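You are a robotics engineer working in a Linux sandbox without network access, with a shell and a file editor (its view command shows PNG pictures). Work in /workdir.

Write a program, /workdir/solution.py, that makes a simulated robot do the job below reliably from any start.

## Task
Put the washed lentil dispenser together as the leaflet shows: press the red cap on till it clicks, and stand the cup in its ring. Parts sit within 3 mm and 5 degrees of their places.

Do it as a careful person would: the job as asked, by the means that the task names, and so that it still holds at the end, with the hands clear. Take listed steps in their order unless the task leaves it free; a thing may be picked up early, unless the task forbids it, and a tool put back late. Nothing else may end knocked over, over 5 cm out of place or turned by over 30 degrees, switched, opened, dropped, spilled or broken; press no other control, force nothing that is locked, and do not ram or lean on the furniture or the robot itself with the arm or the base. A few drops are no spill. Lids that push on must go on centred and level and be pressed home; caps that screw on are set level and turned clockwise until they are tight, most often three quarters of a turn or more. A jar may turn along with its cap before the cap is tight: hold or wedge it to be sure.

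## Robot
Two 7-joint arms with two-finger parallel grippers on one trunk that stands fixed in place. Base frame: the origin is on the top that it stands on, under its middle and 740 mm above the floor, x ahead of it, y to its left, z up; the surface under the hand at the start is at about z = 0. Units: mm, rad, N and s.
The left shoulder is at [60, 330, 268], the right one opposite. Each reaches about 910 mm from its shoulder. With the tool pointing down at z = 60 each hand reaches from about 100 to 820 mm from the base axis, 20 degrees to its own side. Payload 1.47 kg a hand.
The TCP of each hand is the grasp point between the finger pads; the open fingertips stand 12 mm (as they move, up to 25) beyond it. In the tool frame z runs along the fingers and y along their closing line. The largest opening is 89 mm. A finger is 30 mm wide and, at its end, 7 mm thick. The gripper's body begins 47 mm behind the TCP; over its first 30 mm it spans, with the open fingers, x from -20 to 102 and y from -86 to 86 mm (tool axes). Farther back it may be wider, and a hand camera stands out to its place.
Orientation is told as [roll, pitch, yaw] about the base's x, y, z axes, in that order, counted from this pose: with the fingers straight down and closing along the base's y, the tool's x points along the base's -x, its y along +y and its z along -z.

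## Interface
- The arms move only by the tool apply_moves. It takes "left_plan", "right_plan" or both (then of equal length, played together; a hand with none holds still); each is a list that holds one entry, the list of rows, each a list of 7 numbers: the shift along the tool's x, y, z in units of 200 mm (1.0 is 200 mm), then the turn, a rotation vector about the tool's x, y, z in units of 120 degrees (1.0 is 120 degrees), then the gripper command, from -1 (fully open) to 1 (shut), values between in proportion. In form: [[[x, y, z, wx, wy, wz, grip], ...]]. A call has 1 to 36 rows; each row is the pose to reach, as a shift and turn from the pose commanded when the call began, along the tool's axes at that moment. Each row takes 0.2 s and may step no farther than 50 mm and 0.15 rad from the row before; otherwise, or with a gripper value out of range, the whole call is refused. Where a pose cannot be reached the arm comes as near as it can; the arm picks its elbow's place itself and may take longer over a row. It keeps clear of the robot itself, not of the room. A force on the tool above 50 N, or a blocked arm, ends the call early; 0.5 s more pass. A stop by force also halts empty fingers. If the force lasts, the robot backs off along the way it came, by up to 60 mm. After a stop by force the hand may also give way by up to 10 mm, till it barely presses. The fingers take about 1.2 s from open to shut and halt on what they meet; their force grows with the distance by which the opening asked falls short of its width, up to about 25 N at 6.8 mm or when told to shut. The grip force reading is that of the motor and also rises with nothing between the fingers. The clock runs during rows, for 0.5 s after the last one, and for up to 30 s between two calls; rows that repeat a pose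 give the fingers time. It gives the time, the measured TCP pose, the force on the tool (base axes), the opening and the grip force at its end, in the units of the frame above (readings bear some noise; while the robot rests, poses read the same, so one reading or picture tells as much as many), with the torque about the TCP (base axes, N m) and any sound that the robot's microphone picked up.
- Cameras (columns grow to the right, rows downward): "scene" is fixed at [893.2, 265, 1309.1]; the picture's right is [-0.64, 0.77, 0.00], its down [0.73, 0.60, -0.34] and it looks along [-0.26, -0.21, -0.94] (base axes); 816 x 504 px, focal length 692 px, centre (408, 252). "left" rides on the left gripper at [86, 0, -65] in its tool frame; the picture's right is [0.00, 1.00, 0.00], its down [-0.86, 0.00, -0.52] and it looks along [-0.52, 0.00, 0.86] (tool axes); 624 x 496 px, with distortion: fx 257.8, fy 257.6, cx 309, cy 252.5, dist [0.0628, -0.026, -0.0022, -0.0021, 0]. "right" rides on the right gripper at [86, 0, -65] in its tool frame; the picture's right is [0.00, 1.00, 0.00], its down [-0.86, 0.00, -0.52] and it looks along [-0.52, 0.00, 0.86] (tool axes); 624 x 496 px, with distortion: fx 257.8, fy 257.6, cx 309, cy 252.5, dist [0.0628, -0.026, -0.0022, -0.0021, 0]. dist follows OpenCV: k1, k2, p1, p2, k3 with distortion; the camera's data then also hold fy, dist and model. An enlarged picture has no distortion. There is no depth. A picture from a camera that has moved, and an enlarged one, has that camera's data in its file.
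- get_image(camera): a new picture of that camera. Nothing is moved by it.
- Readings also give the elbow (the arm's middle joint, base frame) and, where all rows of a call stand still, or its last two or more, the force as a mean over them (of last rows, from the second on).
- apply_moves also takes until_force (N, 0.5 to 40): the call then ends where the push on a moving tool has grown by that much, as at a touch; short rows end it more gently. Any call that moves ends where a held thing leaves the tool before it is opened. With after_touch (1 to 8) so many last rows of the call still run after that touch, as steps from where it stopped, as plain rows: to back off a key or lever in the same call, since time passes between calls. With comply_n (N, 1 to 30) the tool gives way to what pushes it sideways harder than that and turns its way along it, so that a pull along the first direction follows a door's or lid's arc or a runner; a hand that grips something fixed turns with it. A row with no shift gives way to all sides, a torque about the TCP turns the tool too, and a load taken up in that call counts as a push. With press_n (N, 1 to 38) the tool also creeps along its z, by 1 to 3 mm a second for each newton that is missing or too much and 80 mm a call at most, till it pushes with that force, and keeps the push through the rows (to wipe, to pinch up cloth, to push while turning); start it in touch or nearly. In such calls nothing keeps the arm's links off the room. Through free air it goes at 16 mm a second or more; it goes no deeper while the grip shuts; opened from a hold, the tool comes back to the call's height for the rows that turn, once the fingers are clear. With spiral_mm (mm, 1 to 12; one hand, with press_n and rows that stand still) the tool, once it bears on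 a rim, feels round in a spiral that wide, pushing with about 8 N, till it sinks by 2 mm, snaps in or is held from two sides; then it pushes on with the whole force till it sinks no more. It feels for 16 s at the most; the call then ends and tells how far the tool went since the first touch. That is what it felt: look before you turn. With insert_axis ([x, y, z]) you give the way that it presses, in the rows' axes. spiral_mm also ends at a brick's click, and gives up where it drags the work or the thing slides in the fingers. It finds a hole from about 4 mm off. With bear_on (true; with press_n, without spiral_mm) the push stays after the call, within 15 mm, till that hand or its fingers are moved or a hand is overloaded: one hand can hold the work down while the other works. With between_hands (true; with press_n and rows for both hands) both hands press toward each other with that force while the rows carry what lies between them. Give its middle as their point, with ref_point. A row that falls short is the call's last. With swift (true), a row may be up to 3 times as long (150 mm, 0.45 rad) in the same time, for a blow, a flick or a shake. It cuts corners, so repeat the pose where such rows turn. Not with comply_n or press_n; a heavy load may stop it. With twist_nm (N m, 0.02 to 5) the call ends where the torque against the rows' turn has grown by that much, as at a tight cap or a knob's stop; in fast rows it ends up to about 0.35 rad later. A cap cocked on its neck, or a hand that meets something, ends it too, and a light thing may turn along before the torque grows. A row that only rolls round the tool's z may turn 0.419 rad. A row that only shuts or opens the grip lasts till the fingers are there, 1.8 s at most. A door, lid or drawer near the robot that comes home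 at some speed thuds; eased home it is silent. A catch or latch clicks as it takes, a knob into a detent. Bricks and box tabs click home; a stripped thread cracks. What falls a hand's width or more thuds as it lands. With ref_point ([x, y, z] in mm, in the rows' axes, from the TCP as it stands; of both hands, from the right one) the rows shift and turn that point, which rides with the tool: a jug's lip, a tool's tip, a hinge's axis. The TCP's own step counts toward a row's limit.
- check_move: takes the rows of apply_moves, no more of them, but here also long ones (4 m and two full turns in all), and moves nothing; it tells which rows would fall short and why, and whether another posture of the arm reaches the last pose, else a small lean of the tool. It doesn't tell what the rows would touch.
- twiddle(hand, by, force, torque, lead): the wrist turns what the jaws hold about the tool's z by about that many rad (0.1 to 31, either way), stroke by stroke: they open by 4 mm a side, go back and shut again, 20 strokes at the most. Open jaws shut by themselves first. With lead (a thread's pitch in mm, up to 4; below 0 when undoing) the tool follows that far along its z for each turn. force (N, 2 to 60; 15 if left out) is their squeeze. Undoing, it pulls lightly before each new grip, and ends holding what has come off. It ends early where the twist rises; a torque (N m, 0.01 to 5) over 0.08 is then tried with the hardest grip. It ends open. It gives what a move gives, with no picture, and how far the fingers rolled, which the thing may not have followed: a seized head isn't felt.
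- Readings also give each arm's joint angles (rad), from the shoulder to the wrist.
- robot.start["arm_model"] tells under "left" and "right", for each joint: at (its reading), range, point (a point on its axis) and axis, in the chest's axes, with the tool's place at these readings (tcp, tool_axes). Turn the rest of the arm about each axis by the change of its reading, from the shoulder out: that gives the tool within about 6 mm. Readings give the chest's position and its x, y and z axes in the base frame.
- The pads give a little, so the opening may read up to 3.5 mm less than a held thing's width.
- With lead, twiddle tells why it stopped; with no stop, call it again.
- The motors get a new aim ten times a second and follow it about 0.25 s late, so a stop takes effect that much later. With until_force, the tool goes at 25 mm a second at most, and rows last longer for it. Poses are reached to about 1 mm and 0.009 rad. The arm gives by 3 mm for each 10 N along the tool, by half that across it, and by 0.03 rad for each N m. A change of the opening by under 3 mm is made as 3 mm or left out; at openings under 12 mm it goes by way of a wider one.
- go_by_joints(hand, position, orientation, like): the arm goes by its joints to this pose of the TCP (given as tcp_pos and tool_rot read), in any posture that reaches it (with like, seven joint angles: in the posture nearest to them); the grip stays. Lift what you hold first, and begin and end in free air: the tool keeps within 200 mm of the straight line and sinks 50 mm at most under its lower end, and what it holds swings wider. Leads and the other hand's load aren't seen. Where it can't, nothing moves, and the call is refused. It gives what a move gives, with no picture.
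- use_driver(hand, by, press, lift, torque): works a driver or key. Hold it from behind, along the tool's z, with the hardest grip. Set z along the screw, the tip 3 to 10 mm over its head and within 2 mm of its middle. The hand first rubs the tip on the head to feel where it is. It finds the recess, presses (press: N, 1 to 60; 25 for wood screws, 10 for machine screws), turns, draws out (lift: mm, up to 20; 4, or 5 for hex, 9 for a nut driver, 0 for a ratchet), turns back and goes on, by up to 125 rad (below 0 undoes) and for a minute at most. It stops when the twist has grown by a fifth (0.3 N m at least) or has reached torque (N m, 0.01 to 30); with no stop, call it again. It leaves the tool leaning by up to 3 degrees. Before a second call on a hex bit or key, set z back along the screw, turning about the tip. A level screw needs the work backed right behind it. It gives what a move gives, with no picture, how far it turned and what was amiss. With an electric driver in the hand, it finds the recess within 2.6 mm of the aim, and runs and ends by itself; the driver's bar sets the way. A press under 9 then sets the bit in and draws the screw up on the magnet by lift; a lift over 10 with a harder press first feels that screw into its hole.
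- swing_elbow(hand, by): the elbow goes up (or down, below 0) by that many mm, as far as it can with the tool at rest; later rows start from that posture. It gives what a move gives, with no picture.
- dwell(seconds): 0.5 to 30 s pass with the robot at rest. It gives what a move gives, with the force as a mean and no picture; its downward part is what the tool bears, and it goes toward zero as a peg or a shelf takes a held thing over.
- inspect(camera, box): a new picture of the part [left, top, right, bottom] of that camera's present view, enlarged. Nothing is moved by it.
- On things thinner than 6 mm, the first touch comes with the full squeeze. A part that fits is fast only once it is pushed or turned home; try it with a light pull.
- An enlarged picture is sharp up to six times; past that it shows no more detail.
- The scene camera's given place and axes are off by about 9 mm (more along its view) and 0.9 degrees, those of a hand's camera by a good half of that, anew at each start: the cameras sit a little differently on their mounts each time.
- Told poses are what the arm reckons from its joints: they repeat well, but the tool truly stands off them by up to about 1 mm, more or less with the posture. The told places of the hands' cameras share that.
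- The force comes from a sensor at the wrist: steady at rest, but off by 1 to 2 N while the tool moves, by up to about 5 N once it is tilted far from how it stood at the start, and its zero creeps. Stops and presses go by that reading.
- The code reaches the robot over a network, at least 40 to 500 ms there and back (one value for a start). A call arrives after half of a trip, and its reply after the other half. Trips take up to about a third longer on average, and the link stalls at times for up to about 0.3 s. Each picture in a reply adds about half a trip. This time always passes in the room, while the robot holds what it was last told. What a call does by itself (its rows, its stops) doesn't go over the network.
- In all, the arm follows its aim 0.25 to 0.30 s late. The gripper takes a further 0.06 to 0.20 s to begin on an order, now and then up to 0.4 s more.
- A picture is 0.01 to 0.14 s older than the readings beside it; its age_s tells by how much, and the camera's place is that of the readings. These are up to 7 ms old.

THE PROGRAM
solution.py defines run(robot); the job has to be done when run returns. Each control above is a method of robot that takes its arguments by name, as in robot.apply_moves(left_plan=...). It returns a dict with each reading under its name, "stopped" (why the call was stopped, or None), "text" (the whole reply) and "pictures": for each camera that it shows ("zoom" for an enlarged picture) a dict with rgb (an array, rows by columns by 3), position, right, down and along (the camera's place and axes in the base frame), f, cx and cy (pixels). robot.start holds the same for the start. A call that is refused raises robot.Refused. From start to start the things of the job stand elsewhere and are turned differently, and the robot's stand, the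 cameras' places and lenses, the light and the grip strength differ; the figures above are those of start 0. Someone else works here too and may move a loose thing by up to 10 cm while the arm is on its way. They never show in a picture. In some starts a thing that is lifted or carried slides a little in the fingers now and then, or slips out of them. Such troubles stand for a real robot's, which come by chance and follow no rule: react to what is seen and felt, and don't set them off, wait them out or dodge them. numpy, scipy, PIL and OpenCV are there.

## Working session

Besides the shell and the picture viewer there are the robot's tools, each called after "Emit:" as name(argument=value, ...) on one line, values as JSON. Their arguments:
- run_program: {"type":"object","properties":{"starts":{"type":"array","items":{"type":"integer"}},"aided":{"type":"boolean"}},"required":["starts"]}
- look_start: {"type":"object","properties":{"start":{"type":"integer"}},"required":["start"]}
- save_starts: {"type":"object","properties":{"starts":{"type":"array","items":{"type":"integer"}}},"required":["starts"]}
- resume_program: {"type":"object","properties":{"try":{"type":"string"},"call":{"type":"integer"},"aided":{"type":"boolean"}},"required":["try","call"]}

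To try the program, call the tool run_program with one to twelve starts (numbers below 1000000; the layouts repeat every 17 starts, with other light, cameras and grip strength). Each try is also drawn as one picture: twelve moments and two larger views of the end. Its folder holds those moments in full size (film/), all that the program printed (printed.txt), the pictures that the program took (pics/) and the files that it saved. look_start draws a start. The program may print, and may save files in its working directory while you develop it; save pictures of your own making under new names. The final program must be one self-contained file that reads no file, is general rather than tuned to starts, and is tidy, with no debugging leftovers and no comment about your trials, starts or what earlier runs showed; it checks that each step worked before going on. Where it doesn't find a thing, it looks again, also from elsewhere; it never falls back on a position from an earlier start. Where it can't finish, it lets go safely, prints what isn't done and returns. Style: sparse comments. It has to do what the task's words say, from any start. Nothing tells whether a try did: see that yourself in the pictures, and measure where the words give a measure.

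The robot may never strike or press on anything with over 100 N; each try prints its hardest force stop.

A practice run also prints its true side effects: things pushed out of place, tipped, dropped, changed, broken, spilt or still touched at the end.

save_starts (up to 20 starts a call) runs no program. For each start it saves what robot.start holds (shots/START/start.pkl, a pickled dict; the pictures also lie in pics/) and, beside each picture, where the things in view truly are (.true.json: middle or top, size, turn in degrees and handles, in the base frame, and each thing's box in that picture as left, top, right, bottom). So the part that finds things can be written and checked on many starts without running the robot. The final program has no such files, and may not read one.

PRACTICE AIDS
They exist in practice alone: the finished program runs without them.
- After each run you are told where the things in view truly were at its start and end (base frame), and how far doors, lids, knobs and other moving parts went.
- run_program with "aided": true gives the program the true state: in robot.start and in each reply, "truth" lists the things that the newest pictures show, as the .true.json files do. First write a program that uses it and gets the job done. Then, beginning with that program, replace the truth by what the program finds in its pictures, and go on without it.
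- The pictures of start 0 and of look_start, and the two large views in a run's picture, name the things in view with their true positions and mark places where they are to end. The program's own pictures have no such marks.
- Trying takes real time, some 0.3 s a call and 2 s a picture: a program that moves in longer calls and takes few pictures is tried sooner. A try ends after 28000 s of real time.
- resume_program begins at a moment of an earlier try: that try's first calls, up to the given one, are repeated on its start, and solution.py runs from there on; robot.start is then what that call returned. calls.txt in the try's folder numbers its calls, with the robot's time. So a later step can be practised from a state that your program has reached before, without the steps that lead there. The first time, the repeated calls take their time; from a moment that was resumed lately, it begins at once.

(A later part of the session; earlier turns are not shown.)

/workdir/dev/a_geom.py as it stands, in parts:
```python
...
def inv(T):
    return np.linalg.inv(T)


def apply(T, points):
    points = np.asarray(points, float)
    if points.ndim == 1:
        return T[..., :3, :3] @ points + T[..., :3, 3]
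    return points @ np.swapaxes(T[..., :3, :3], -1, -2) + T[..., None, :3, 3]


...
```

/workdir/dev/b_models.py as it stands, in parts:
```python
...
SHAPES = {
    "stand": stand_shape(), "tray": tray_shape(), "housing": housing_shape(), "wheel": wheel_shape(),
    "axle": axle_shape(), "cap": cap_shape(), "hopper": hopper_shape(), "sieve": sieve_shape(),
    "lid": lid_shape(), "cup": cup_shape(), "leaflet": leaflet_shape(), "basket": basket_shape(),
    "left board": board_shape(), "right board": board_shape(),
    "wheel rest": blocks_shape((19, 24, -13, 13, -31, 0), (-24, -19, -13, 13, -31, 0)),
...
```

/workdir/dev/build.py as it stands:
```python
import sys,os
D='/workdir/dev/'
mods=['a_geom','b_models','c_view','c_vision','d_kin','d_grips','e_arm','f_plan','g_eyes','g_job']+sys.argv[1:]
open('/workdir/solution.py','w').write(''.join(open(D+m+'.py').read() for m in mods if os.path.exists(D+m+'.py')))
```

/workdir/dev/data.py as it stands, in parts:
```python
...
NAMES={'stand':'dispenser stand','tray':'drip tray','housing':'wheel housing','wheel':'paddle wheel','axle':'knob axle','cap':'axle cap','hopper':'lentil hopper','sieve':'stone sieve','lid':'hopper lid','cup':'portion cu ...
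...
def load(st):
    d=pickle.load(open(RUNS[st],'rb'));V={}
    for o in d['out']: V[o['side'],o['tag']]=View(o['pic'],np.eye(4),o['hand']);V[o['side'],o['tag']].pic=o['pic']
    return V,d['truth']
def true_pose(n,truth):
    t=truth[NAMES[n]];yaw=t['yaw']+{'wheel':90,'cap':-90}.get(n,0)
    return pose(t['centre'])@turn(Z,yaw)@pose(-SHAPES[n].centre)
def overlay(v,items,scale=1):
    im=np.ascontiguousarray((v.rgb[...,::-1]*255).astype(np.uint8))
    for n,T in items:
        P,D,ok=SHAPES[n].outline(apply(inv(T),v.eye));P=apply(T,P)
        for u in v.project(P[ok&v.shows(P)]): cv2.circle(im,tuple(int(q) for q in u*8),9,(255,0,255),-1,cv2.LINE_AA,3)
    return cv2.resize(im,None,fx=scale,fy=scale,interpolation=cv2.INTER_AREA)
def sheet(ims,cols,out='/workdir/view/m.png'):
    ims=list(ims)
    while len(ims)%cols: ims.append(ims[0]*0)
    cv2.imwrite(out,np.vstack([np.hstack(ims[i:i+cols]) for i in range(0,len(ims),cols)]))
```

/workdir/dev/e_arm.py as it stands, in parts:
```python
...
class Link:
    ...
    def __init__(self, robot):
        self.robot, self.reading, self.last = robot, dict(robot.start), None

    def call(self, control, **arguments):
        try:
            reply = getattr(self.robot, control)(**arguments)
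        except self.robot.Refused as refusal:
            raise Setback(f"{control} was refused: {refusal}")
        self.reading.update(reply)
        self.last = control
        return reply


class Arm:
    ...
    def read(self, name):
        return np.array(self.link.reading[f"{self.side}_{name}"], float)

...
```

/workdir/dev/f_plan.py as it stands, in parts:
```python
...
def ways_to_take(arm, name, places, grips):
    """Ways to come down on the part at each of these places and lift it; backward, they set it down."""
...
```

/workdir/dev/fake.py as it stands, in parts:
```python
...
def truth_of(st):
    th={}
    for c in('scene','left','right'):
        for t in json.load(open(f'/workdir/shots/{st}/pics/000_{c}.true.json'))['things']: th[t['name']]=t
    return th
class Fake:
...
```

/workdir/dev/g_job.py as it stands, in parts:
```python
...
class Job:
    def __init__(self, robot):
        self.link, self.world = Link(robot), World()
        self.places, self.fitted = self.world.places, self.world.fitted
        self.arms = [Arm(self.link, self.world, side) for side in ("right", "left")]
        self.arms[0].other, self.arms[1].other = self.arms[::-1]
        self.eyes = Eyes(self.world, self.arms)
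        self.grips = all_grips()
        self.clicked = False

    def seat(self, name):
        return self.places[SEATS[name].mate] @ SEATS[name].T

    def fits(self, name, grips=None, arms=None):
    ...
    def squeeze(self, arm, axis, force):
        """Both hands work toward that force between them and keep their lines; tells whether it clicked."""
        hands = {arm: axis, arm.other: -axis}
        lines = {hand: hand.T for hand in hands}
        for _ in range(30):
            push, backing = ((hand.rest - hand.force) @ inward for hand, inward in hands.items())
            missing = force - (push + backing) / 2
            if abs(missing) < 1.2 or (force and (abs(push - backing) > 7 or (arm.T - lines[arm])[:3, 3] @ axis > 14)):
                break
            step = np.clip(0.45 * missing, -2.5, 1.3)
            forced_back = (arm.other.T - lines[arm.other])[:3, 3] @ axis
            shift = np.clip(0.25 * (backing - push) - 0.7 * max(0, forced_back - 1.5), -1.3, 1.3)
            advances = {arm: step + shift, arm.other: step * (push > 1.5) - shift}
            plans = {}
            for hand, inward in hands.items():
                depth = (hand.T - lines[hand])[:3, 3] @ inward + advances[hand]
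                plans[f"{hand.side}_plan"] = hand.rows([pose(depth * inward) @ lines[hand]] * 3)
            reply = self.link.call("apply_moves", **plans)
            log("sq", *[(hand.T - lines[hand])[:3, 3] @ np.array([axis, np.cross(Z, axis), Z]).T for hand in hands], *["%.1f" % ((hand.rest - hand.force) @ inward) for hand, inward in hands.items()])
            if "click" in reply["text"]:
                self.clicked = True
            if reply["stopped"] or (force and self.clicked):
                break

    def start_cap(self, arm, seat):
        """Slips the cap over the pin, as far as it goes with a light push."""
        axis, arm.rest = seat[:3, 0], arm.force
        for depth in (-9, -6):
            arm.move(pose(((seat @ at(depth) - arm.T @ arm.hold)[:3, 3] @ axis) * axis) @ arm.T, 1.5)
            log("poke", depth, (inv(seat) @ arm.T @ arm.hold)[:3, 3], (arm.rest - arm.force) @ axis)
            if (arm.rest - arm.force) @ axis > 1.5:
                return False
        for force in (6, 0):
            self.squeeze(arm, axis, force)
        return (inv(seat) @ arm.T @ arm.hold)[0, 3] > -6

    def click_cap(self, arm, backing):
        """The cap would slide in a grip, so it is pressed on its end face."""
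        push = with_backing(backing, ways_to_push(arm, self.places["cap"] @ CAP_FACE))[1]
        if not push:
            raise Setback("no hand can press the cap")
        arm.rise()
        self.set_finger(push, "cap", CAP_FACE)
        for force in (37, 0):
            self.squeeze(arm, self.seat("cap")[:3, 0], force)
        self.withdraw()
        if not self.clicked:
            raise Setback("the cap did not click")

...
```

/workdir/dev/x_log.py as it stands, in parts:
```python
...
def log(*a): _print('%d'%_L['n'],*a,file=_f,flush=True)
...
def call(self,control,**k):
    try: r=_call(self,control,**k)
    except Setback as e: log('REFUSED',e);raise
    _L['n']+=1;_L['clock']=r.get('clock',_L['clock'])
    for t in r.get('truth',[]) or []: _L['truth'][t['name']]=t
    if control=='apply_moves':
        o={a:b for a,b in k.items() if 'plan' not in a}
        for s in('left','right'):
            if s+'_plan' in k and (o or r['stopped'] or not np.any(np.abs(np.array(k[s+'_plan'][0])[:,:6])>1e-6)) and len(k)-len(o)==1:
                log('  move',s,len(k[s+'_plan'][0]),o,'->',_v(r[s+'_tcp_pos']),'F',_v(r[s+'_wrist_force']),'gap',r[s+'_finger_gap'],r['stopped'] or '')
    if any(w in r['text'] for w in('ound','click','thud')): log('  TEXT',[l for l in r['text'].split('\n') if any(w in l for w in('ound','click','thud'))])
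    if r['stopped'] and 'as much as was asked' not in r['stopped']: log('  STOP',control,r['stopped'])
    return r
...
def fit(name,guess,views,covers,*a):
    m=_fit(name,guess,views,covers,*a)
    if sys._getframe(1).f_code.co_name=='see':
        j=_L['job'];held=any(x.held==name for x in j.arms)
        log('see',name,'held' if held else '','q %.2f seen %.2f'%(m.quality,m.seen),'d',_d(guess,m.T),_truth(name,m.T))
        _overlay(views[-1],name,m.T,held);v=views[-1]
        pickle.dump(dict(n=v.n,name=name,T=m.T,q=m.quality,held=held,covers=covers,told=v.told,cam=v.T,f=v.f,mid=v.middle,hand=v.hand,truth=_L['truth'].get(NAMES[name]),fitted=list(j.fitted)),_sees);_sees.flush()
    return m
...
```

Emit:
resume_program(try="026_start10", call=385, aided=true)

```text
start 10: the program ran to its end; ended at 605 s after 36 calls; force stops 0; side effects: disp axle is still touched; picture: runs/031_start10/film.png
truly, at the start (base frame, mm): dispenser stand middle [471.0, 48.0, 52.0], turned 19.0 degrees; drip tray middle [653.0, -345.0, 20.0], turned -162.0 degrees; wheel housing middle [455.0, 240.0, 49.0], turned 90.0 degrees; paddle wheel middle [456.0, 340.0, 39.0], turned 0.0 degrees; knob axle middle [540.0, 318.0, 28.0], turned 92.0 degrees; lentil hopper middle [368.0, -327.0, 52.0], turned 24.0 degrees; stone sieve middle [569.0, -185.0, 20.0], turned 163.0 degrees; hopper lid middle [637.0, -25.0, 15.0], turned 167.0 degrees; portion cup middle [663.0, 139.0, 24.0], turned 7.0 degrees; axle cap middle [584.0, 231.0, 20.0], turned -179.0 degrees; dispenser leaflet middle [194.0, -13.0, 133.0], turned 90.0 degrees; wheel board middle [525.0, 320.0, 20.0], turned 90.0 degrees; hopper board middle [532.0, -260.0, 5.0], turned 93.0 degrees
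truly, at the end (base frame, mm): dispenser stand middle [471.0, 48.0, 52.0], turned 19.0 degrees; drip tray middle [475.0, 39.0, 25.0], turned 18.0 degrees; wheel housing middle [476.0, 52.0, 133.0], turned 19.0 degrees; paddle wheel middle [478.0, 52.0, 141.0], turned 63.0 degrees; knob axle middle [483.0, 54.0, 140.0], turned 67.0 degrees; lentil hopper middle [368.0, -327.0, 52.0], turned 24.0 degrees; stone sieve middle [569.0, -185.0, 20.0], turned 163.0 degrees; hopper lid middle [637.0, -25.0, 15.0], turned 167.0 degrees; portion cup middle [663.0, 139.0, 24.0], turned 7.0 degrees; axle cap middle [443.0, 41.0, 146.0], turned 61.0 degrees; wheel board middle [522.0, 320.0, 20.0], turned 91.0 degrees; dispenser leaflet middle [194.0, -13.0, 133.0], turned 90.0 degrees; hopper board middle [532.0, -260.0, 5.0], turned 93.0 degrees; teal t-shirt middle [287.0, -554.0, 40.0], its own corners (two of the hem, then the upper outer ends) [[226.0, -580.0, 5.0], [277.0, -533.0, 5.0], [394.0, -566.0, 5.0], [311.0, -594.0, 5.0]], the middle of its top edge [303.0, -573.0, 83.0], 17% lying open; clothes basket middle [305.0, -542.0, 45.0], turned 90.0 degrees
[('axle cap', np.float64(-36.93064190856101)), ('knob axle', np.float64(5.758422886762078))] [0]
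0.9 -2.7
1.5 -4.4
2.5 -4.7
5.0 -5.4
5.9 -6.3
6.7 -7.0
[('axle cap', np.float64(-34.66019435198088)), ('knob axle', np.float64(7.339253649294418))] [10]
```

```bash
cd /workdir; grep -n -o "heard.*" runs/027_start10/printed.txt | head; sed -n '24,36p' runs/027_start10/printed.txt | cut -c1-260 | sed 's/joints allow a turn about the tool.s z of//g'; grep -o "'right_gripper_force'.*" runs/027_start10/printed.txt
```

```text
30:heard: snap']
1 2.5 0.1 | 0.0 -0.1 | ["left : [0.524, -5.411]", "right : [3.142, -3.665]"]
2 3.9 0.2 | 0.0 -0.2 | ["left : [0.524, -5.411]", "right : [3.142, -3.665]"]
3 4.6 1.9 | 0.1 -2.2 | ["left : [0.524, -5.411]", "right : [3.142, -3.665]"]
4 5.4 4.9 | 0.1 -4.5 | ["left : [0.524, -5.411]", "right : [3.142, -3.665]"]
5 5.8 6.8 | 0.5 -6.8 | ["left : [0.524, -5.411]", "right : [3.142, -3.665]"]
6 6.1 8.2 | 0.6 -8.0 | ["left : [0.524, -5.411]", "right : [3.142, -3.665]"]
7 7.0 9.4 | 0.5 -8.0 | ["left : [0.524, -5.411]", "right : [3.142, -3.665]", 'heard: snap']
8 7.2 12.5 | 0.4 -9.6 | ["left : [0.524, -5.411]", "right : [3.142, -3.665]"]
9 7.3 14.6 | 0.3 -11.2 | ["left : [0.524, -5.411]", "right : [3.142, -3.665]"]
{'name': 'wheel housing', 'centre': [471.0, 50.0, 129.0], 'size': [54.0, 70.0, 80.0], 'yaw': 18.0, 'tilt': 0, 'foot_top_z': [89.0, 169.0]}
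{'name': 'knob axle', 'centre': [478.0, 51.0, 137.0], 'size': [38.0, 38.0, 88.0], 'yaw': 116.0, 'tilt': 91, 'foot_top_z': [114.0, 160.0]}
{'name': 'axle cap', 'centre': [437.0, 38.0, 136.0], 'size': [22.0, 22.0, 18.0], 'yaw': 111.0, 'tilt': 91, 'foot_top_z': [123.0, 150.0]}
0 7.3 13.9 | 0.4 -9.7 | ["left : [0.524, -5.411]", "right : [3.142, -3.665]"]
'right_gripper_force', 'right_joint angles', 'right_elbow', 'chest position', 'chest axes', 'truth', 'pictures']
```

```bash
cd /workdir; python - <<'E'
import re
def sub(f,a,b,n=1):
    s=open(f).read();assert a in s,(f,a);open(f,'w').write(s.replace(a,b) if n==0 else s.replace(a,b,n))
sub('dev/e_arm.py','''        self.robot, self.reading, self.last = robot, dict(robot.start), None
''','''        self.robot, self.reading, self.last = robot, dict(robot.start), None
        self.clicked = False
''')
sub('dev/e_arm.py','''        self.last = control
''','''        self.last = control
        self.clicked |= any(sound in reply["text"].partition("heard:")[2] for sound in ("snap", "click"))
''')
sub('dev/g_job.py','''        self.clicked = False

''','''
''')
sub('dev/g_job.py','''            if "click" in reply["text"]:
                self.clicked = True
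''','')
sub('dev/g_job.py','self.clicked','self.link.clicked',0)
sub('dev/g_job.py','''        """Slips the cap over the pin, as far as it goes with a light push."""
        axis, arm.rest = seat[:3, 0], arm.force
''','''        """Slips the cap over the pin and pushes as hard as the grip allows."""
        axis, arm.rest, self.link.clicked = seat[:3, 0], arm.force, False
''')
sub('dev/g_job.py','''        for force in (6, 0):
            self.squeeze(arm, axis, force)
        return (inv(seat) @ arm.T @ arm.hold)[0, 3] > -6
''','''        self.squeeze(arm, axis, 6)
        entered = (inv(seat) @ arm.T @ arm.hold)[0, 3] > -6
        for force in (16, 0)[not entered or self.link.clicked:]:
            self.squeeze(arm, axis, force)
        return entered
''')
sub('dev/g_job.py','for force in (37, 0)','for force in (35, 0)')
sub('dev/x_log.py','''    if any(w in r['text'] for w in('ound','click','thud')): log('  TEXT',[l for l in r['text'].split('\\n') if any(w in l for w in('ound','click','thud'))])''','''    if 'heard' in r['text']: log('  HEARD',r['text'].partition('heard')[2][:60].replace('\\n',' '))''')
E
python dev/build.py x_log
```

```text
(no output)
```

Emit:
resume_program(try="025_start10", call=278, aided=true)

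```text
start 10: the program did not end by itself; ended at 651 s after 174 calls; force stops 0; side effects: none; picture: runs/032_start10/film.png
truly, at the start (base frame, mm): dispenser stand middle [471.0, 48.0, 52.0], turned 19.0 degrees; drip tray middle [653.0, -345.0, 20.0], turned -162.0 degrees; wheel housing middle [455.0, 240.0, 49.0], turned 90.0 degrees; paddle wheel middle [456.0, 340.0, 39.0], turned 0.0 degrees; knob axle middle [540.0, 318.0, 28.0], turned 92.0 degrees; lentil hopper middle [368.0, -327.0, 52.0], turned 24.0 degrees; stone sieve middle [569.0, -185.0, 20.0], turned 163.0 degrees; hopper lid middle [637.0, -25.0, 15.0], turned 167.0 degrees; portion cup middle [663.0, 139.0, 24.0], turned 7.0 degrees; axle cap middle [584.0, 231.0, 20.0], turned -179.0 degrees; dispenser leaflet middle [194.0, -13.0, 133.0], turned 90.0 degrees; wheel board middle [525.0, 320.0, 20.0], turned 90.0 degrees; hopper board middle [532.0, -260.0, 5.0], turned 93.0 degrees
truly, at the end (base frame, mm): dispenser stand middle [471.0, 48.0, 52.0], turned 19.0 degrees; drip tray middle [475.0, 39.0, 25.0], turned 18.0 degrees; wheel housing middle [470.0, 50.0, 129.0], turned 18.0 degrees; paddle wheel middle [470.0, 49.0, 137.0], turned -72.0 degrees; knob axle middle [476.0, 51.0, 137.0], turned -73.0 degrees; lentil hopper middle [470.0, 50.0, 205.0], turned -162.0 degrees; stone sieve middle [470.0, 49.0, 244.0], turned 18.0 degrees; hopper lid middle [637.0, -25.0, 15.0], turned 167.0 degrees; portion cup middle [663.0, 139.0, 24.0], turned 7.0 degrees; axle cap middle [436.0, 37.0, 136.0], turned 109.0 degrees; dispenser leaflet middle [194.0, -13.0, 133.0], turned 90.0 degrees; wheel board middle [522.0, 320.0, 20.0], turned 91.0 degrees
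```

```bash
cd /workdir; W=135 dev/lg 032_start10 60 400 | grep -v "move.*{}" | head -120
```

```text
60 sq [5.3 0.7 0.1] [ 0.6 -0.4  0.1] 2.7 2.7
61 sq [ 5.3 -0.4 -0.1] [ 0.2 -0.8  0.6] 4.7 5.0
62 sq [-0.2  0.1 -0.5] [-0.1 -0.1  0.9] 7.6 7.6
63   HEARD : snap
63 sq [ 0.5 -0.1 -0.4] [-0.8 -0.2  0.1] 9.4 9.4
64 sq [ 0.4  0.3 -0.2] [ 1.   0.2 -0.4] 5.2 4.8
65 sq [0.  0.  1.2] [ 1.3  1.4 -1.8] 0.5 -0.0
65 entered cap [-0.7 -1.1  1.2]
70 see stand  q 0.51 seen 0.29 d 0.3,0.2,0|0,-0.1,-0.1 err 1.3,-1.3,0 y 18.6/19 t 0.1/0
71 see housing  q 0.76 seen 0.35 d -0.4,-0.6,-0.1|0,0.1,0.2 err 1.7,-1.2,-0.2 y 18.0/18 t 0.3/0
71 see cap  q 0.73 seen 0.72 d 0.4,0.3,-1.5|0,-0.1,0.2 err 0.8,-1.1,0.4 y 18.1/109 t 15.3/90
71 confirm cap 0.1,-0.6,-0.2|-0.2,-0.1,0.1
73   move right 3 {'until_force': 12} -> 554.8,70.2,156.1 F -0.3,0.6,0.4 gap 0.0 
74 STATE ['tray', 'housing', 'wheel', 'axle', 'cap'] ('cap',)
74 PLAN hopper right cost 1.0 grip [40.6  0.  92.5] z [ 0.  0. -1.] lean 8 DOWN None
80 see hopper  q 0.45 seen 0.98 d 0,0.5,0.5|0.1,0.1,0.3 err 0.2,0,-0.3 y 24.2/24 t 8.1/8
83 see hopper  q 0.45 seen 0.98 d 0,0.2,-0.1|0,0,0.1 err 0.2,0.2,-0.5 y 24.3/24 t 8.0/8
86 see hopper  q 0.44 seen 0.96 d 0.2,-0.2,0.4|-0.1,-0.1,-0.2 err 0.3,0.2,-0.1 y 24.0/24 t 8.2/8
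90   move right 12 {'until_force': 6} -> 399.1,-310.5,103.2 F 0.1,0.4,0.2 gap 20.8 
92 see hopper  q 0.41 seen 0.91 d -0.2,-0.1,-0.4|0,0,0 err 0.1,0.1,-0.5 y 24.0/24 t 8.2/8
97 see hopper held q 0.43 seen 0.81 d 0.7,0.4,-0.4|0.1,0.1,0.1 err -0.2,0.3,-0.2 y 24.1/24 t 8.1/8
101 see hopper held q 0.49 seen 0.80 d 0.6,0,1|-0.2,-0.2,0 err 0.6,0.4,-0.2 y -162.3/-162 t 0.7/1
102 see stand  q 0.70 seen 0.27 d -0.6,1.2,0.1|0.1,0,0.2 err 0.7,-0.1,0 y 18.8/19 t 0.1/0
105 see hopper held q 0.50 seen 0.80 d -0.2,0.3,-0.4|0,0.1,0 err 0.1,1.3,-0.1 y -161.8/-162 t 0.2/0
105 see housing  q 0.68 seen 0.49 d -0.4,-0.1,-0.1|-0.1,0.2,0.2 err 0.9,-0.2,-0.2 y 18.4/18 t 0.2/0
108 see hopper held q 0.55 seen 0.79 d 0.1,-0.1,0.1|0,0,0.2 err -0.2,0.9,0.3 y -161.1/-161 t 0.4/0
108 see housing  q 0.54 seen 0.49 d -0.1,0.1,0|0,0,-0.2 err 0.8,-0.1,-0.1 y 18.2/18 t 0.1/0
113 see hopper held q 0.54 seen 0.80 d 0,-0.1,-0.4|0,0,0 err 0.3,0.4,0.5 y -161.8/-162 t 0.3/0
113 see housing  q 0.54 seen 0.49 d -0.1,-0.2,0.1|0,0,-0.1 err 0.7,-0.2,-0.1 y 18.1/18 t 0.1/0
118 see hopper held q 0.53 seen 0.79 d 0,0.2,0.5|0,0,-0.1 err -0.3,0.4,0.1 y -161.9/-162 t 0.0/0
118 see housing  q 0.55 seen 0.49 d 0,0,0.1|0,0.1,0.2 err 0.7,-0.2,0 y 18.3/18 t 0.1/0
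122   move right 12 {'until_force': 5} -> 431.7,37.8,251.9 F -0.5,-0.1,2 gap 2.8 
122 entered hopper [0.5 0.6 0.7]
127 see stand  q 0.67 seen 0.28 d -0.1,-0.1,0.1|0,0,0 err 0.6,-0.2,0.1 y 18.8/19 t 0.1/0
128 see housing  q 0.53 seen 0.50 d 0.1,-0.1,-0.1|0,0.1,0 err 0.8,-0.4,0 y 18.3/18 t 0.1/0
128 see hopper  q 0.51 seen 0.89 d -0.5,-0.2,-0.2|0.2,0.1,0.2 err 0.3,0.3,0.5 y -161.4/-162 t 0.2/0
128 confirm hopper -0.2,0.8,0.5|0.2,-0.3,0.3
129 STATE ['tray', 'housing', 'wheel', 'axle', 'cap', 'hopper'] ('hopper',)
129 PLAN sieve right cost 1.1 grip [39.6  0.  34.8] z [ 0.  0. -1.] lean 0 DOWN None
133 see sieve  q 0.82 seen 0.77 d 0.1,-0.5,0.5|-0.1,-0.1,0 err -0.3,0.1,-0.8 y -16.5/163 t 0.1/0
136 see sieve  q 0.85 seen 0.77 d 0,0.1,0.2|0.1,0,0 err -0.2,0.1,-0.6 y -16.5/163 t 0.1/0
139 see sieve  q 0.85 seen 0.74 d 0,0,0.2|0,0.1,-0.1 err -0.2,0.1,-0.4 y -16.6/163 t 0.2/0
143   move right 12 {'until_force': 6} -> 607.1,-195.2,43.6 F -0.1,0.5,0.3 gap 23.9 
145 see sieve  q 0.74 seen 0.60 d -0.3,-0.3,-0.3|-0.1,0,0 err -0.5,-0.2,-0.7 y -16.6/163 t 0.1/0
150 see sieve held q 0.60 seen 0.60 d 1.1,-0.8,-0.5|-0.2,-0.4,0.2 err -0.3,-0.4,-0.3 y -16.4/163 t 0.4/1
154 see sieve held q 0.62 seen 0.62 d 1.1,-0.8,0.2|-0.3,0.4,0.3 err -0.2,0.3,0.1 y -160.9/19 t 0.6/1
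155 see stand  q 0.62 seen 0.22 d -0.1,-0.2,0.5|0,0,-0.1 err 0.6,-0.5,0.7 y 18.8/19 t 0.2/0
158 see sieve held q 0.65 seen 0.62 d -0.6,0.3,0.1|0,0.1,-0.1 err -0.4,0.6,0.1 y -161.9/18 t 0.5/0
158 see hopper  q 0.49 seen 0.51 d 0.3,-0.3,-0.4|-0.3,-0.1,-0.1 err 0.4,-0.1,0.6 y 18.4/-162 t 0.3/0
161 see sieve held q 0.63 seen 0.62 d 0,-0.4,-0.1|-0.1,0,0.2 err 0,0,-0.2 y -161.3/18 t 0.3/0
161 see hopper  q 0.54 seen 0.40 d -0.2,-0.6,-0.3|-0.1,0,0.1 err 0.2,-0.6,0.4 y 18.5/-162 t 0.3/0
165   move right 18 {'until_force': 5} -> 432.2,37.3,267.8 F -0.2,0.6,1.3 gap 8.7 
165 entered sieve [-0.2  0.4  0.2]
170 see stand  q 0.60 seen 0.20 d 0.1,0.2,-0.2|0,0,0.1 err 0.6,-0.3,0.4 y 18.8/19 t 0.2/0
171 see hopper  q 0.62 seen 0.20 d 0.1,0.2,0|-0.1,0,-0.2 err 0.3,-0.2,0.1 y 18.4/-162 t 0.4/0
171 see sieve  q 0.77 seen 0.77 d -0.3,-0.3,-0.7|0,0.6,0 err -0.5,0.7,-0.6 y -161.7/18 t 0.3/0
171 confirm sieve -0.8,-0.1,-0.2|0.1,0.2,-0.1
172 STATE ['tray', 'housing', 'wheel', 'axle', 'cap', 'hopper', 'sieve'] ('sieve',)
```

```bash
cd /workdir; tail -3 runs/032_start10/printed.txt; tail -2 runs/032_start10/calls.txt; cat dev/fake.py dev/t_plan.py; ls runs/032_start10 | grep state; free -m
```

```text
451 648.5 s inspect
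452 651.0 s dwell
import pickle,json,numpy as np,sys
sys.path.insert(0,'/workdir')
import solution as S
from solution import *
np.set_printoptions(suppress=True,precision=2,linewidth=170)
def truth_of(st):
    th={}
    for c in('scene','left','right'):
        for t in json.load(open(f'/workdir/shots/{st}/pics/000_{c}.true.json'))['things']: th[t['name']]=t
    return th
class Fake:
    class Refused(Exception): pass
    def __init__(s,st):
        s.start=pickle.load(open(f'/workdir/shots/{st}/start.pkl','rb'));s.start['truth']=list(truth_of(st).values())
        s.r=dict(s.start);chest=pose(s.r['chest position'],np.array(s.r['chest axes']).T)
        s.c={n:Chain(s.r['arm_model'][n],chest) for n in('left','right')};s.calls=0
    def set(s,n,q):
        T=s.c[n].forward(np.array(q))[0]@DOWN
        s.r[n+'_joint angles']=list(q);s.r[n+'_tcp_pos']=T[:3,3];s.r[n+'_tool_rot']=Rotation.from_matrix(T[:3,:3]).as_euler('xyz')
    def go_by_joints(s,hand,position,orientation,like): s.calls+=1;s.set(hand,like);return s.r
    def dwell(s,seconds): return s.r
    def inspect(s,camera,box): return {**s.r,'pictures':{'zoom':s.start['pictures'][camera]}}
if __name__=='__main__':
    import os;os.chdir('/tmp')
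    for st in map(int,sys.argv[1:]): f=Fake(st);S.run(f);print('calls',f.calls)
from fake import *
import time
NAMES={'stand':'dispenser stand','tray':'drip tray','housing':'wheel housing','wheel':'paddle wheel','axle':'knob axle','cap':'axle cap','hopper':'lentil hopper','sieve':'stone sieve','lid':'hopper lid','cup':'portion cup','leaflet':'dispenser leaflet','left board':'wheel board','right board':'hopper board','basket':'clothes basket'}
def true_pose(n,truth):
    t=truth[NAMES[n]];yaw=t['yaw']+{'wheel':90,'cap':-90}.get(n,0)
    c=np.array(t['centre']);
    if 'board' in n: c[2]=4.5
    return pose(c)@turn(Z,yaw)@pose(-SHAPES[n].centre)
def setup(st):
    f=Fake(st);link=Link(f);w=World();arms=[Arm(link,w,s) for s in('right','left')];arms[0].other,arms[1].other=arms[::-1]
    tr=truth_of(st)
    for n in NAMES:
        if NAMES[n] in tr: w.places[n]=true_pose(n,tr)
    for n in('wheel','axle','cap'): w.places[n+' rest']=w.places[n]
    return f,w,arms,tr
if __name__=='__main__':
  t=time.time();G=all_grips();print({n:len(g) for n,g in G.items()},time.time()-t)
  for st in map(int,sys.argv[1:]):
    f,w,arms,tr=setup(st);out=[];t=time.time()
    for n in SEATS:
        seat=w.places[SEATS[n].mate]@SEATS[n].T;best=[]
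        for arm in arms:
            takes=ways_to_take(arm,n,[w.places[n]],G[n]) if n in w.places else []
            gs=list({id(x.grip):x.grip for x in takes}.values())
            fits=ways_to_fit(arm,n,seat,gs)
            if n=='cap':
                b=ways_to_push(arm.other,w.places['axle']@at(22));fits=[x._replace(cost=with_backing(x,b)[0]) for x in fits]
            best+=[(a.cost+b.cost,arm.side[0],angle(-a.tools[0][:3,2],Z),angle(-b.tools[0][:3,2],Z)) for a in takes for b in fits if a.grip is b.grip]
        out.append('%s %.1f%s %d/%d'%(n[:3],*min(best)) if best and min(best)[0]<99 else n.upper()+' NONE')
        w.places[n]=seat;w.fitted.append(n)
    print(st,'yaw',tr['dispenser stand']['yaw'],' | '.join(out),'%.0fs'%(time.time()-t))
state0074.pkl
state0129.pkl
state0172.pkl
               total        used        free      shared  buff/cache   available
Mem:            3984         245        3836          13          52        3739
Swap:              0           0           0
```

```bash
cd /workdir/dev; cat > t_mem.py <<'E'
from t_plan import *
import resource
f=Fake(10);j=Job(f);d=pickle.load(open('/workdir/runs/032_start10/state0172.pkl','rb'));j.places.update(d['places']);j.fitted+=d['fitted']
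print({n:len(g) for n,g in j.grips.items()},resource.getrusage(0).ru_maxrss/1e3,flush=True)
for n in('lid','cup'):
    print(j.places[n])
    for arm in j.arms:
        t=time.time();a=ways_to_take(arm,n,[j.places[n]],j.grips[n]);b=j.fits(n,None,[arm]);print(n,len(a),len(b),time.time()-t,resource.getrusage(0).ru_maxrss/1e3,flush=True)
E
OMP_NUM_THREADS=1 python t_mem.py
```

```text
{'tray': 40, 'housing': 124, 'wheel': 24, 'axle': 240, 'cap': 66, 'hopper': 56, 'sieve': 56, 'lid': 144, 'cup': 300} 102.544
[[ -0.22  -0.97  -0.   635.69]
 [ -0.97   0.22   0.03 -25.38]
 [ -0.03   0.01  -1.    22.97]
 [  0.     0.     0.     1.  ]]
lid 0 448 2.120826005935669 271.472
lid 0 528 2.2456605434417725 297.996
[[  0.99  -0.12   0.01 662.48]
 [  0.12   0.97  -0.22 165.97]
 [  0.02   0.22   0.98   3.31]
 [  0.     0.     0.     1.  ]]
cup 30 48 4.112333059310913 404.74
cup 55 10 3.9125659465789795 404.74
```

```bash
cd /workdir/dev; grep -h "match lid\|match cup" ../runs/*/log.txt | cut -c1-140 | sort -u | head -30; python - <<'E'
from fake import *
for st in range(17):
    t=truth_of(st);print(st,*[(n[-5:],t[n]['centre'],t[n]['tilt']) for n in('portion cup','hopper lid') if n in t])
E
ls ../shots | tr '\n' ' '; cat data.py t_find.py
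```

```text
60 match cup [664. 160.  35.]  4 q 0.56 seen 2.70 err 2.7,-2.8,-1.7 y 6.9/7 t 12.6/13
60 match lid [468. 228.  15.]  4 q 0.24 seen 1.98 err -173.5,252.4,6.9 y 0.1/167 t 18.2/0
60 match lid [640. -20.  15.]  4 q 0.33 seen 2.18 err 0.1,-0.4,3.8 y 77.0/167 t 1.0/0
60 match lid [640. -20.  15.] upset 4 q 0.45 seen 1.26 err -1.4,0.1,-7 y -102.9/167 t 178.0/0
61 match cup [316. 612.  35.]  3 q 0.21 seen 2.02 err -321.9,274.3,-3.7 y -178.7/-125 t 10.4/16
61 match cup [316. 612.  35.] upset 3 q 0.35 seen 1.65 err -361.6,303.2,-18.5 y -68.3/-125 t 90.7/16
61 match cup [648. 340.  35.]  3 q 0.37 seen 2.41 err 2.5,0.3,-0.6 y -124.9/-125 t 15.7/16
61 match cup [648. 340.  35.] upset 3 q 0.26 seen 1.92 err 2.4,0.6,0.5 y 53.2/-125 t 165.8/16
61 match cup [688. 296.  35.]  3 q 0.35 seen 2.41 err 1.9,-0.1,0.6 y -124.7/-125 t 16.2/16
61 match cup [688. 296.  35.] upset 3 q 0.27 seen 2.13 err 44.9,-16.4,-11.7 y 87.0/-125 t 16.6/16
61 match lid [ 664. -140.   15.]  4 q 0.58 seen 2.07 err 1.2,-2.9,0.2 y 34.5/-55 t 0.9/0
[64 81s cpu11] match cup [664. 160.  35.]  4 q 0.56 seen 2.70 true-err [ 2.6 -2.8 -1.9] yaw 6.9/7.0 tilt 12.6/13
[64 81s cpu16] match lid [644. -20.  15.]  4 q 0.36 seen 2.18 true-err [-0.6 -0.3  4.7] yaw 77.0/167.0 tilt 1.2/0
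[64 81s cpu17] match lid [464. 228.  15.]  4 q 0.23 seen 2.10 true-err [-149.2  253.2    9.1] yaw 89.9/167.0 tilt 6.5/0
[64 81s cpu18] match lid [ 452. -492.   15.]  3 q 0.10 seen 1.70 true-err [-196.5 -462.3    6.8] yaw 23.0/167.0 tilt 3.4/0
[64 81s cpu19] match lid [ 452. -648.   15.]  3 q 0.13 seen 1.59 true-err [-171.7 -608.5    3.1] yaw 2.0/167.0 tilt 4.7/0
[64 81s cpu20] match lid [644. -20.  15.] upset 4 q 0.51 seen 1.27 true-err [-2.1  0.2 -6.3] yaw -102.7/167.0 tilt 178.1/0
[67 77s cpu16] match cup [648. 340.  35.]  3 q 0.37 seen 2.41 true-err [ 2.4 -0.2  0.2] yaw -124.9/-125.0 tilt 16.0/16
[67 77s cpu16] match cup [688. 296.  35.]  3 q 0.37 seen 2.41 true-err [ 2.2 -0.2  0.4] yaw -124.8/-125.0 tilt 16.2/16
[67 77s cpu19] match cup [688. 296.  35.] upset 3 q 0.28 seen 2.13 true-err [ 45.3 -16.6 -12.2] yaw 86.5/-125.0 tilt 16.6/16
[67 77s cpu21] match cup [648. 340.  35.] upset 3 q 0.28 seen 1.92 true-err [ 2.8  0.6 -0.1] yaw 53.0/-125.0 tilt 165.6/16
[67 77s cpu26] match lid [ 664. -140.   15.]  4 q 0.56 seen 2.06 true-err [ 0.4 -2.6  0.2] yaw 34.6/-55.0 tilt 0.7/0
0 ('n cup', [655.0, 170.0, 34.0], 0) ('r lid', [586.0, -237.0, 24.0], 0)
1 ('n cup', [491.0, 500.0, 25.0], 0) ('r lid', [647.0, 83.0, 15.0], 0)
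2 ('n cup', [651.0, 208.0, 34.0], 0) ('r lid', [642.0, -28.0, 15.0], 0)
3 ('n cup', [479.0, 386.0, 17.0], 91) ('r lid', [673.0, -218.0, 24.0], 0)
4 ('n cup', [522.0, 352.0, 34.0], 0) ('r lid', [663.0, -252.0, 24.0], 0)
5 ('n cup', [456.0, 344.0, 34.0], 0) ('r lid', [654.0, -73.0, 15.0], 0)
6 ('n cup', [585.0, 312.0, 34.0], 0) ('r lid', [631.0, -258.0, 24.0], 14)
7 ('n cup', [669.0, 366.0, 22.0], 35) ('r lid', [619.0, -335.0, 24.0], 0)
8 ('n cup', [698.0, 301.0, 25.0], 0) ('r lid', [648.0, -284.0, 24.0], 0)
9 ('n cup', [658.0, 9.0, 25.0], 0) ('r lid', [652.0, -188.0, 23.0], 15)
10 ('n cup', [663.0, 139.0, 24.0], 13) ('r lid', [637.0, -25.0, 15.0], 0)
11 ('n cup', [666.0, 308.0, 36.0], 16) ('r lid', [661.0, -136.0, 15.0], 0)
12 ('n cup', [544.0, 463.0, 25.0], 0) ('r lid', [566.0, -204.0, 24.0], 0)
13 ('n cup', [650.0, 347.0, 34.0], 0) ('r lid', [602.0, -292.0, 24.0], 0)
14 ('n cup', [689.0, 196.0, 25.0], 0) ('r lid', [619.0, -164.0, 24.0], 0)
15 ('n cup', [635.0, 77.0, 25.0], 0) ('r lid', [634.0, -146.0, 24.0], 0)
16 ('n cup', [438.0, 444.0, 34.0], 0) ('r lid', [639.0, -160.0, 24.0], 0)
0 1 10 11 12 13 14 15 16 2 3 4 5 6 7 8 9 import pickle,glob,re,time,sys,json,os
exec(''.join(open('/workdir/dev/'+f).read() for f in('a_geom.py','b_models.py','c_view.py','c_vision.py','d_kin.py','e_arm.py') if os.path.exists('/workdir/dev/'+f)))
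np.set_printoptions(suppress=True,precision=2,linewidth=170)
NAMES={'stand':'dispenser stand','tray':'drip tray','housing':'wheel housing','wheel':'paddle wheel','axle':'knob axle','cap':'axle cap','hopper':'lentil hopper','sieve':'stone sieve','lid':'hopper lid','cup':'portion cup','leaflet':'dispenser leaflet','left board':'wheel board','right board':'hopper board','basket':'clothes basket'}
RUNS={int(re.search(r'start(\d+)',f)[1]):f for f in glob.glob('/workdir/runs/009*/data.pkl')+glob.glob('/workdir/runs/010*/data.pkl')}
def load(st):
    d=pickle.load(open(RUNS[st],'rb'));V={}
    for o in d['out']: V[o['side'],o['tag']]=View(o['pic'],np.eye(4),o['hand']);V[o['side'],o['tag']].pic=o['pic']
    return V,d['truth']
def true_pose(n,truth):
    t=truth[NAMES[n]];yaw=t['yaw']+{'wheel':90,'cap':-90}.get(n,0)
    return pose(t['centre'])@turn(Z,yaw)@pose(-SHAPES[n].centre)
def overlay(v,items,scale=1):
    im=np.ascontiguousarray((v.rgb[...,::-1]*255).astype(np.uint8))
    for n,T in items:
        P,D,ok=SHAPES[n].outline(apply(inv(T),v.eye));P=apply(T,P)
        for u in v.project(P[ok&v.shows(P)]): cv2.circle(im,tuple(int(q) for q in u*8),9,(255,0,255),-1,cv2.LINE_AA,3)
    return cv2.resize(im,None,fx=scale,fy=scale,interpolation=cv2.INTER_AREA)
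def sheet(ims,cols,out='/workdir/view/m.png'):
    ims=list(ims)
    while len(ims)%cols: ims.append(ims[0]*0)
    cv2.imwrite(out,np.vstack([np.hstack(ims[i:i+cols]) for i in range(0,len(ims),cols)]))
from data import *
cal=pickle.load(open('cal.pkl','rb'))
SYM={'housing':(Z,2),'wheel':None,'hopper':(Z,2),'sieve':(Z,2),'lid':(Z,4),'left board':(Z,2),'right board':(Z,2),'basket':(Z,2)}
def err(n,T,tr):
    if NAMES[n] not in tr: return ''
    t=tr[NAMES[n]];c=apply(T,SHAPES[n].centre);yaw=heading(T[:3,0])-t['yaw']-{'wheel':90,'cap':-90}.get(n,0);f=KINDS[n].folds;yaw=(yaw+180/f)%(360/f)-180/f
    tl=angle(T[:3,2],Z)-t['tilt'] if n not in('wheel','axle','cap') else 0
    d=c-t['centre'];d[2]*=n!='left board'
    return (norm(d),yaw,tl)
res={};bad=[]
only=sys.argv[1].split(',') if len(sys.argv)>1 and sys.argv[1]!='all' else None
for st in sorted(RUNS) if len(sys.argv)<3 else map(int,sys.argv[2:]):
    V,tr=load(st)
    for (s,_),v in V.items(): v.T=v.told@cal[st,s]
    places={'stand':true_pose('stand',tr)}
    for n in('leaflet','basket','sieve','wheel','cup','cap','tray','axle','lid','housing','hopper','left board','right board'):
        if NAMES[n] not in tr: continue
        if only and n not in only: places[n]=true_pose(n,tr);continue
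        t0=time.time();side='left' if tr[NAMES[n]]['centre'][1]>0 else 'right'
        wide=[V[side,'wide0'],V[side,'wide1']] if n not in('leaflet','basket') else [V['right',n]]
        zoom=[V[side,NAMES[n]+'1']] if (side,NAMES[n]+'1') in V else []
        spots=colour_spots(n,wide,places);c=np.array(tr[NAMES[n]]['centre'])
        if n in('leaflet','basket'): spots=[np.array([190,0,0] if n=='leaflet' else [305,-590,0])]
        rank=[round(norm((s-c)[:2])) for s in spots]
        if not spots: print(st,n,'no spot');continue
        k=int(np.argmin(rank));span={'cup':42,'axle':42,'leaflet':100,'basket':70,'left board':70,'right board':70}.get(n,.3*KINDS[n].patch)
        views=wide+zoom
        ms=[fit(n,T,views,places,max(4,SHAPES[n].radius/25),6 if 'board' not in n and n not in('leaflet','basket') else(.2,.2,2)) for T in sweep(n,resting_poses(n),spots[k],span,views)]
        ms.sort(key=lambda m:-m.quality);m=ms[0];places[n]=m.T;e=err(n,m.T,tr)
        other=[x.quality for x in ms if not near(x.T,m.T,2,5)]
        res.setdefault(n,[]).append((m.quality,other[0] if other else 0,*e,k,rank[k],time.time()-t0))
        if e[0]>3.5 or abs(e[1])>3 or abs(e[2])>3 or k>0: print(st,n,'q %.2f'%m.quality,np.array(e),rank);bad.append(overlay(views[-1],[(n,m.T)],.5))
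for n,r in res.items(): r=np.abs(r);print('%-12s'%n,'q',r[:,0].min().round(2),np.median(r[:,0]).round(2),'lead',(r[:,0]-r[:,1]).min().round(2),'med',np.median(r[:,2:],0),'max',r[:,6].max())
if bad: sheet(bad[:20],5)
```

```bash
cd /workdir/dev; cat > t_v.py <<'E'
from data import *
cal=pickle.load(open('cal.pkl','rb'));ims=[]
n=sys.argv[1]
for st in map(int,sys.argv[2:]):
    V,tr=load(st)
    for (s,_),v in V.items(): v.T=v.told@cal[st,s]
    for k,v in V.items():
        if NAMES[n] in k[1]:
            m=fit(n,true_pose(n,tr),[v],{},3,4);print(st,k,m.quality,apply(m.T,SHAPES[n].centre)-tr[NAMES[n]]['centre'])
            ims.append(overlay(v,[(n,m.T)],.68))
sheet(ims[:6],3)
E
python t_v.py lid 10 11 2
```

```text
10 ('right', 'hopper lid0') 0.5657216422640399 [0.34 0.02 1.17]
10 ('right', 'hopper lid1') 0.5387559697231284 [1.15 0.44 1.49]
11 ('right', 'hopper lid0') 0.5519119948468139 [-0.26 -2.89  0.02]
11 ('right', 'hopper lid1') 0.5542479655796289 [-0.51 -2.16  1.24]Traceback (most recent call last):
  File "/workdir/dev/t_v.py", line 5, in <module>
    V,tr=load(st)
         ~~~~^^^^
  File "/workdir/dev/data.py", line 7, in load
    d=pickle.load(open(RUNS[st],'rb'));V={}
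                       ~~~~^^^^
KeyError: 2
```

View /workdir/view/m.png

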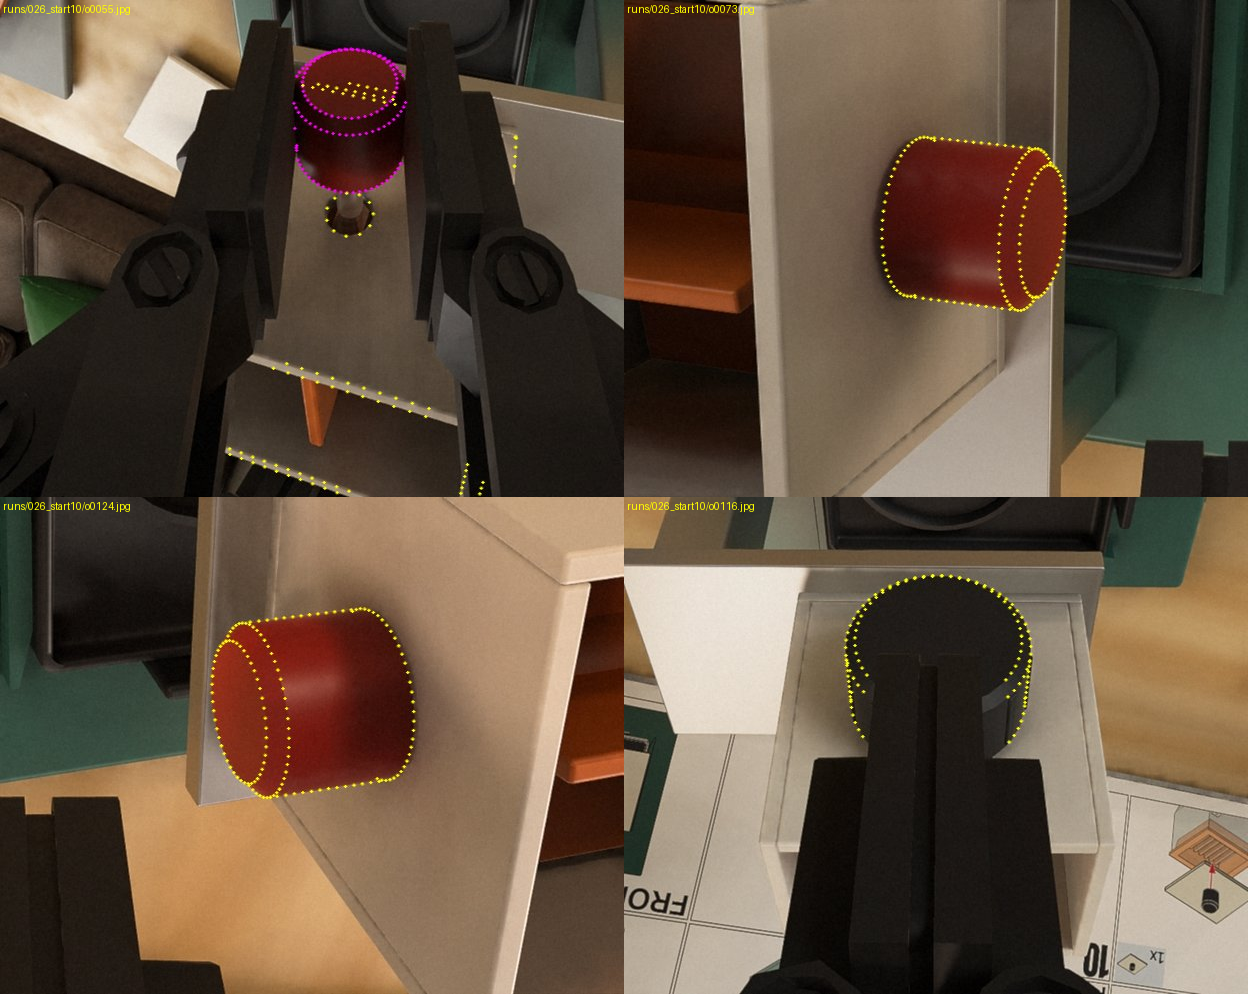

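```bash
cd /workdir; df -h . | tail -1; du -sh runs; for d in runs/009* runs/010* runs/012* runs/013* runs/026*; do echo $d $(ls -lt --time-style=+%H:%M:%S $d/pics | awk 'NR==2{b=$6} {a=$6} END{print a,b,NR}') $(wc -l < $d/calls.txt); done; cd dev; python t_v.py lid 10 11 6
```

```text
/dev/vda        252G  2.5G   79G   4% /
1.1G	runs
runs/009_start0 00:00:00 00:00:00 73 72
runs/010_start1 00:00:00 00:00:00 71 69
runs/010_start10 00:00:00 00:00:00 71 68
runs/010_start11 00:00:00 00:00:00 71 69
runs/010_start12 00:00:00 00:00:00 71 71
runs/010_start13 00:00:00 00:00:00 71 69
runs/010_start16 00:00:00 00:00:00 71 70
runs/010_start3 00:00:00 00:00:00 71 66
runs/010_start4 00:00:00 00:00:00 71 69
runs/010_start5 00:00:00 00:00:00 71 67
runs/010_start7 00:00:00 00:00:00 71 68
runs/010_start8 00:00:00 00:00:00 71 71
runs/010_start9 00:00:00 00:00:00 71 67
runs/012_start10 00:00:00 00:00:00 91 144
runs/012_start11 00:00:00 00:00:00 163 305
runs/013_start10 00:00:00 00:00:00 169 297
runs/013_start11 00:00:00 00:00:00 169 301
runs/026_start10 00:00:00 00:00:00 59 747
10 ('right', 'hopper lid0') 0.5657216422640399 [0.34 0.02 1.17]
10 ('right', 'hopper lid1') 0.5387559697231284 [1.15 0.44 1.49]
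11 ('right', 'hopper lid0') 0.5519119948468139 [-0.26 -2.89  0.02]
11 ('right', 'hopper lid1') 0.5542479655796289 [-0.51 -2.16  1.24]Traceback (most recent call last):
  File "/workdir/dev/t_v.py", line 5, in <module>
    V,tr=load(st)
         ~~~~^^^^
  File "/workdir/dev/data.py", line 7, in load
    d=pickle.load(open(RUNS[st],'rb'));V={}
                       ~~~~^^^^
KeyError: 6
```

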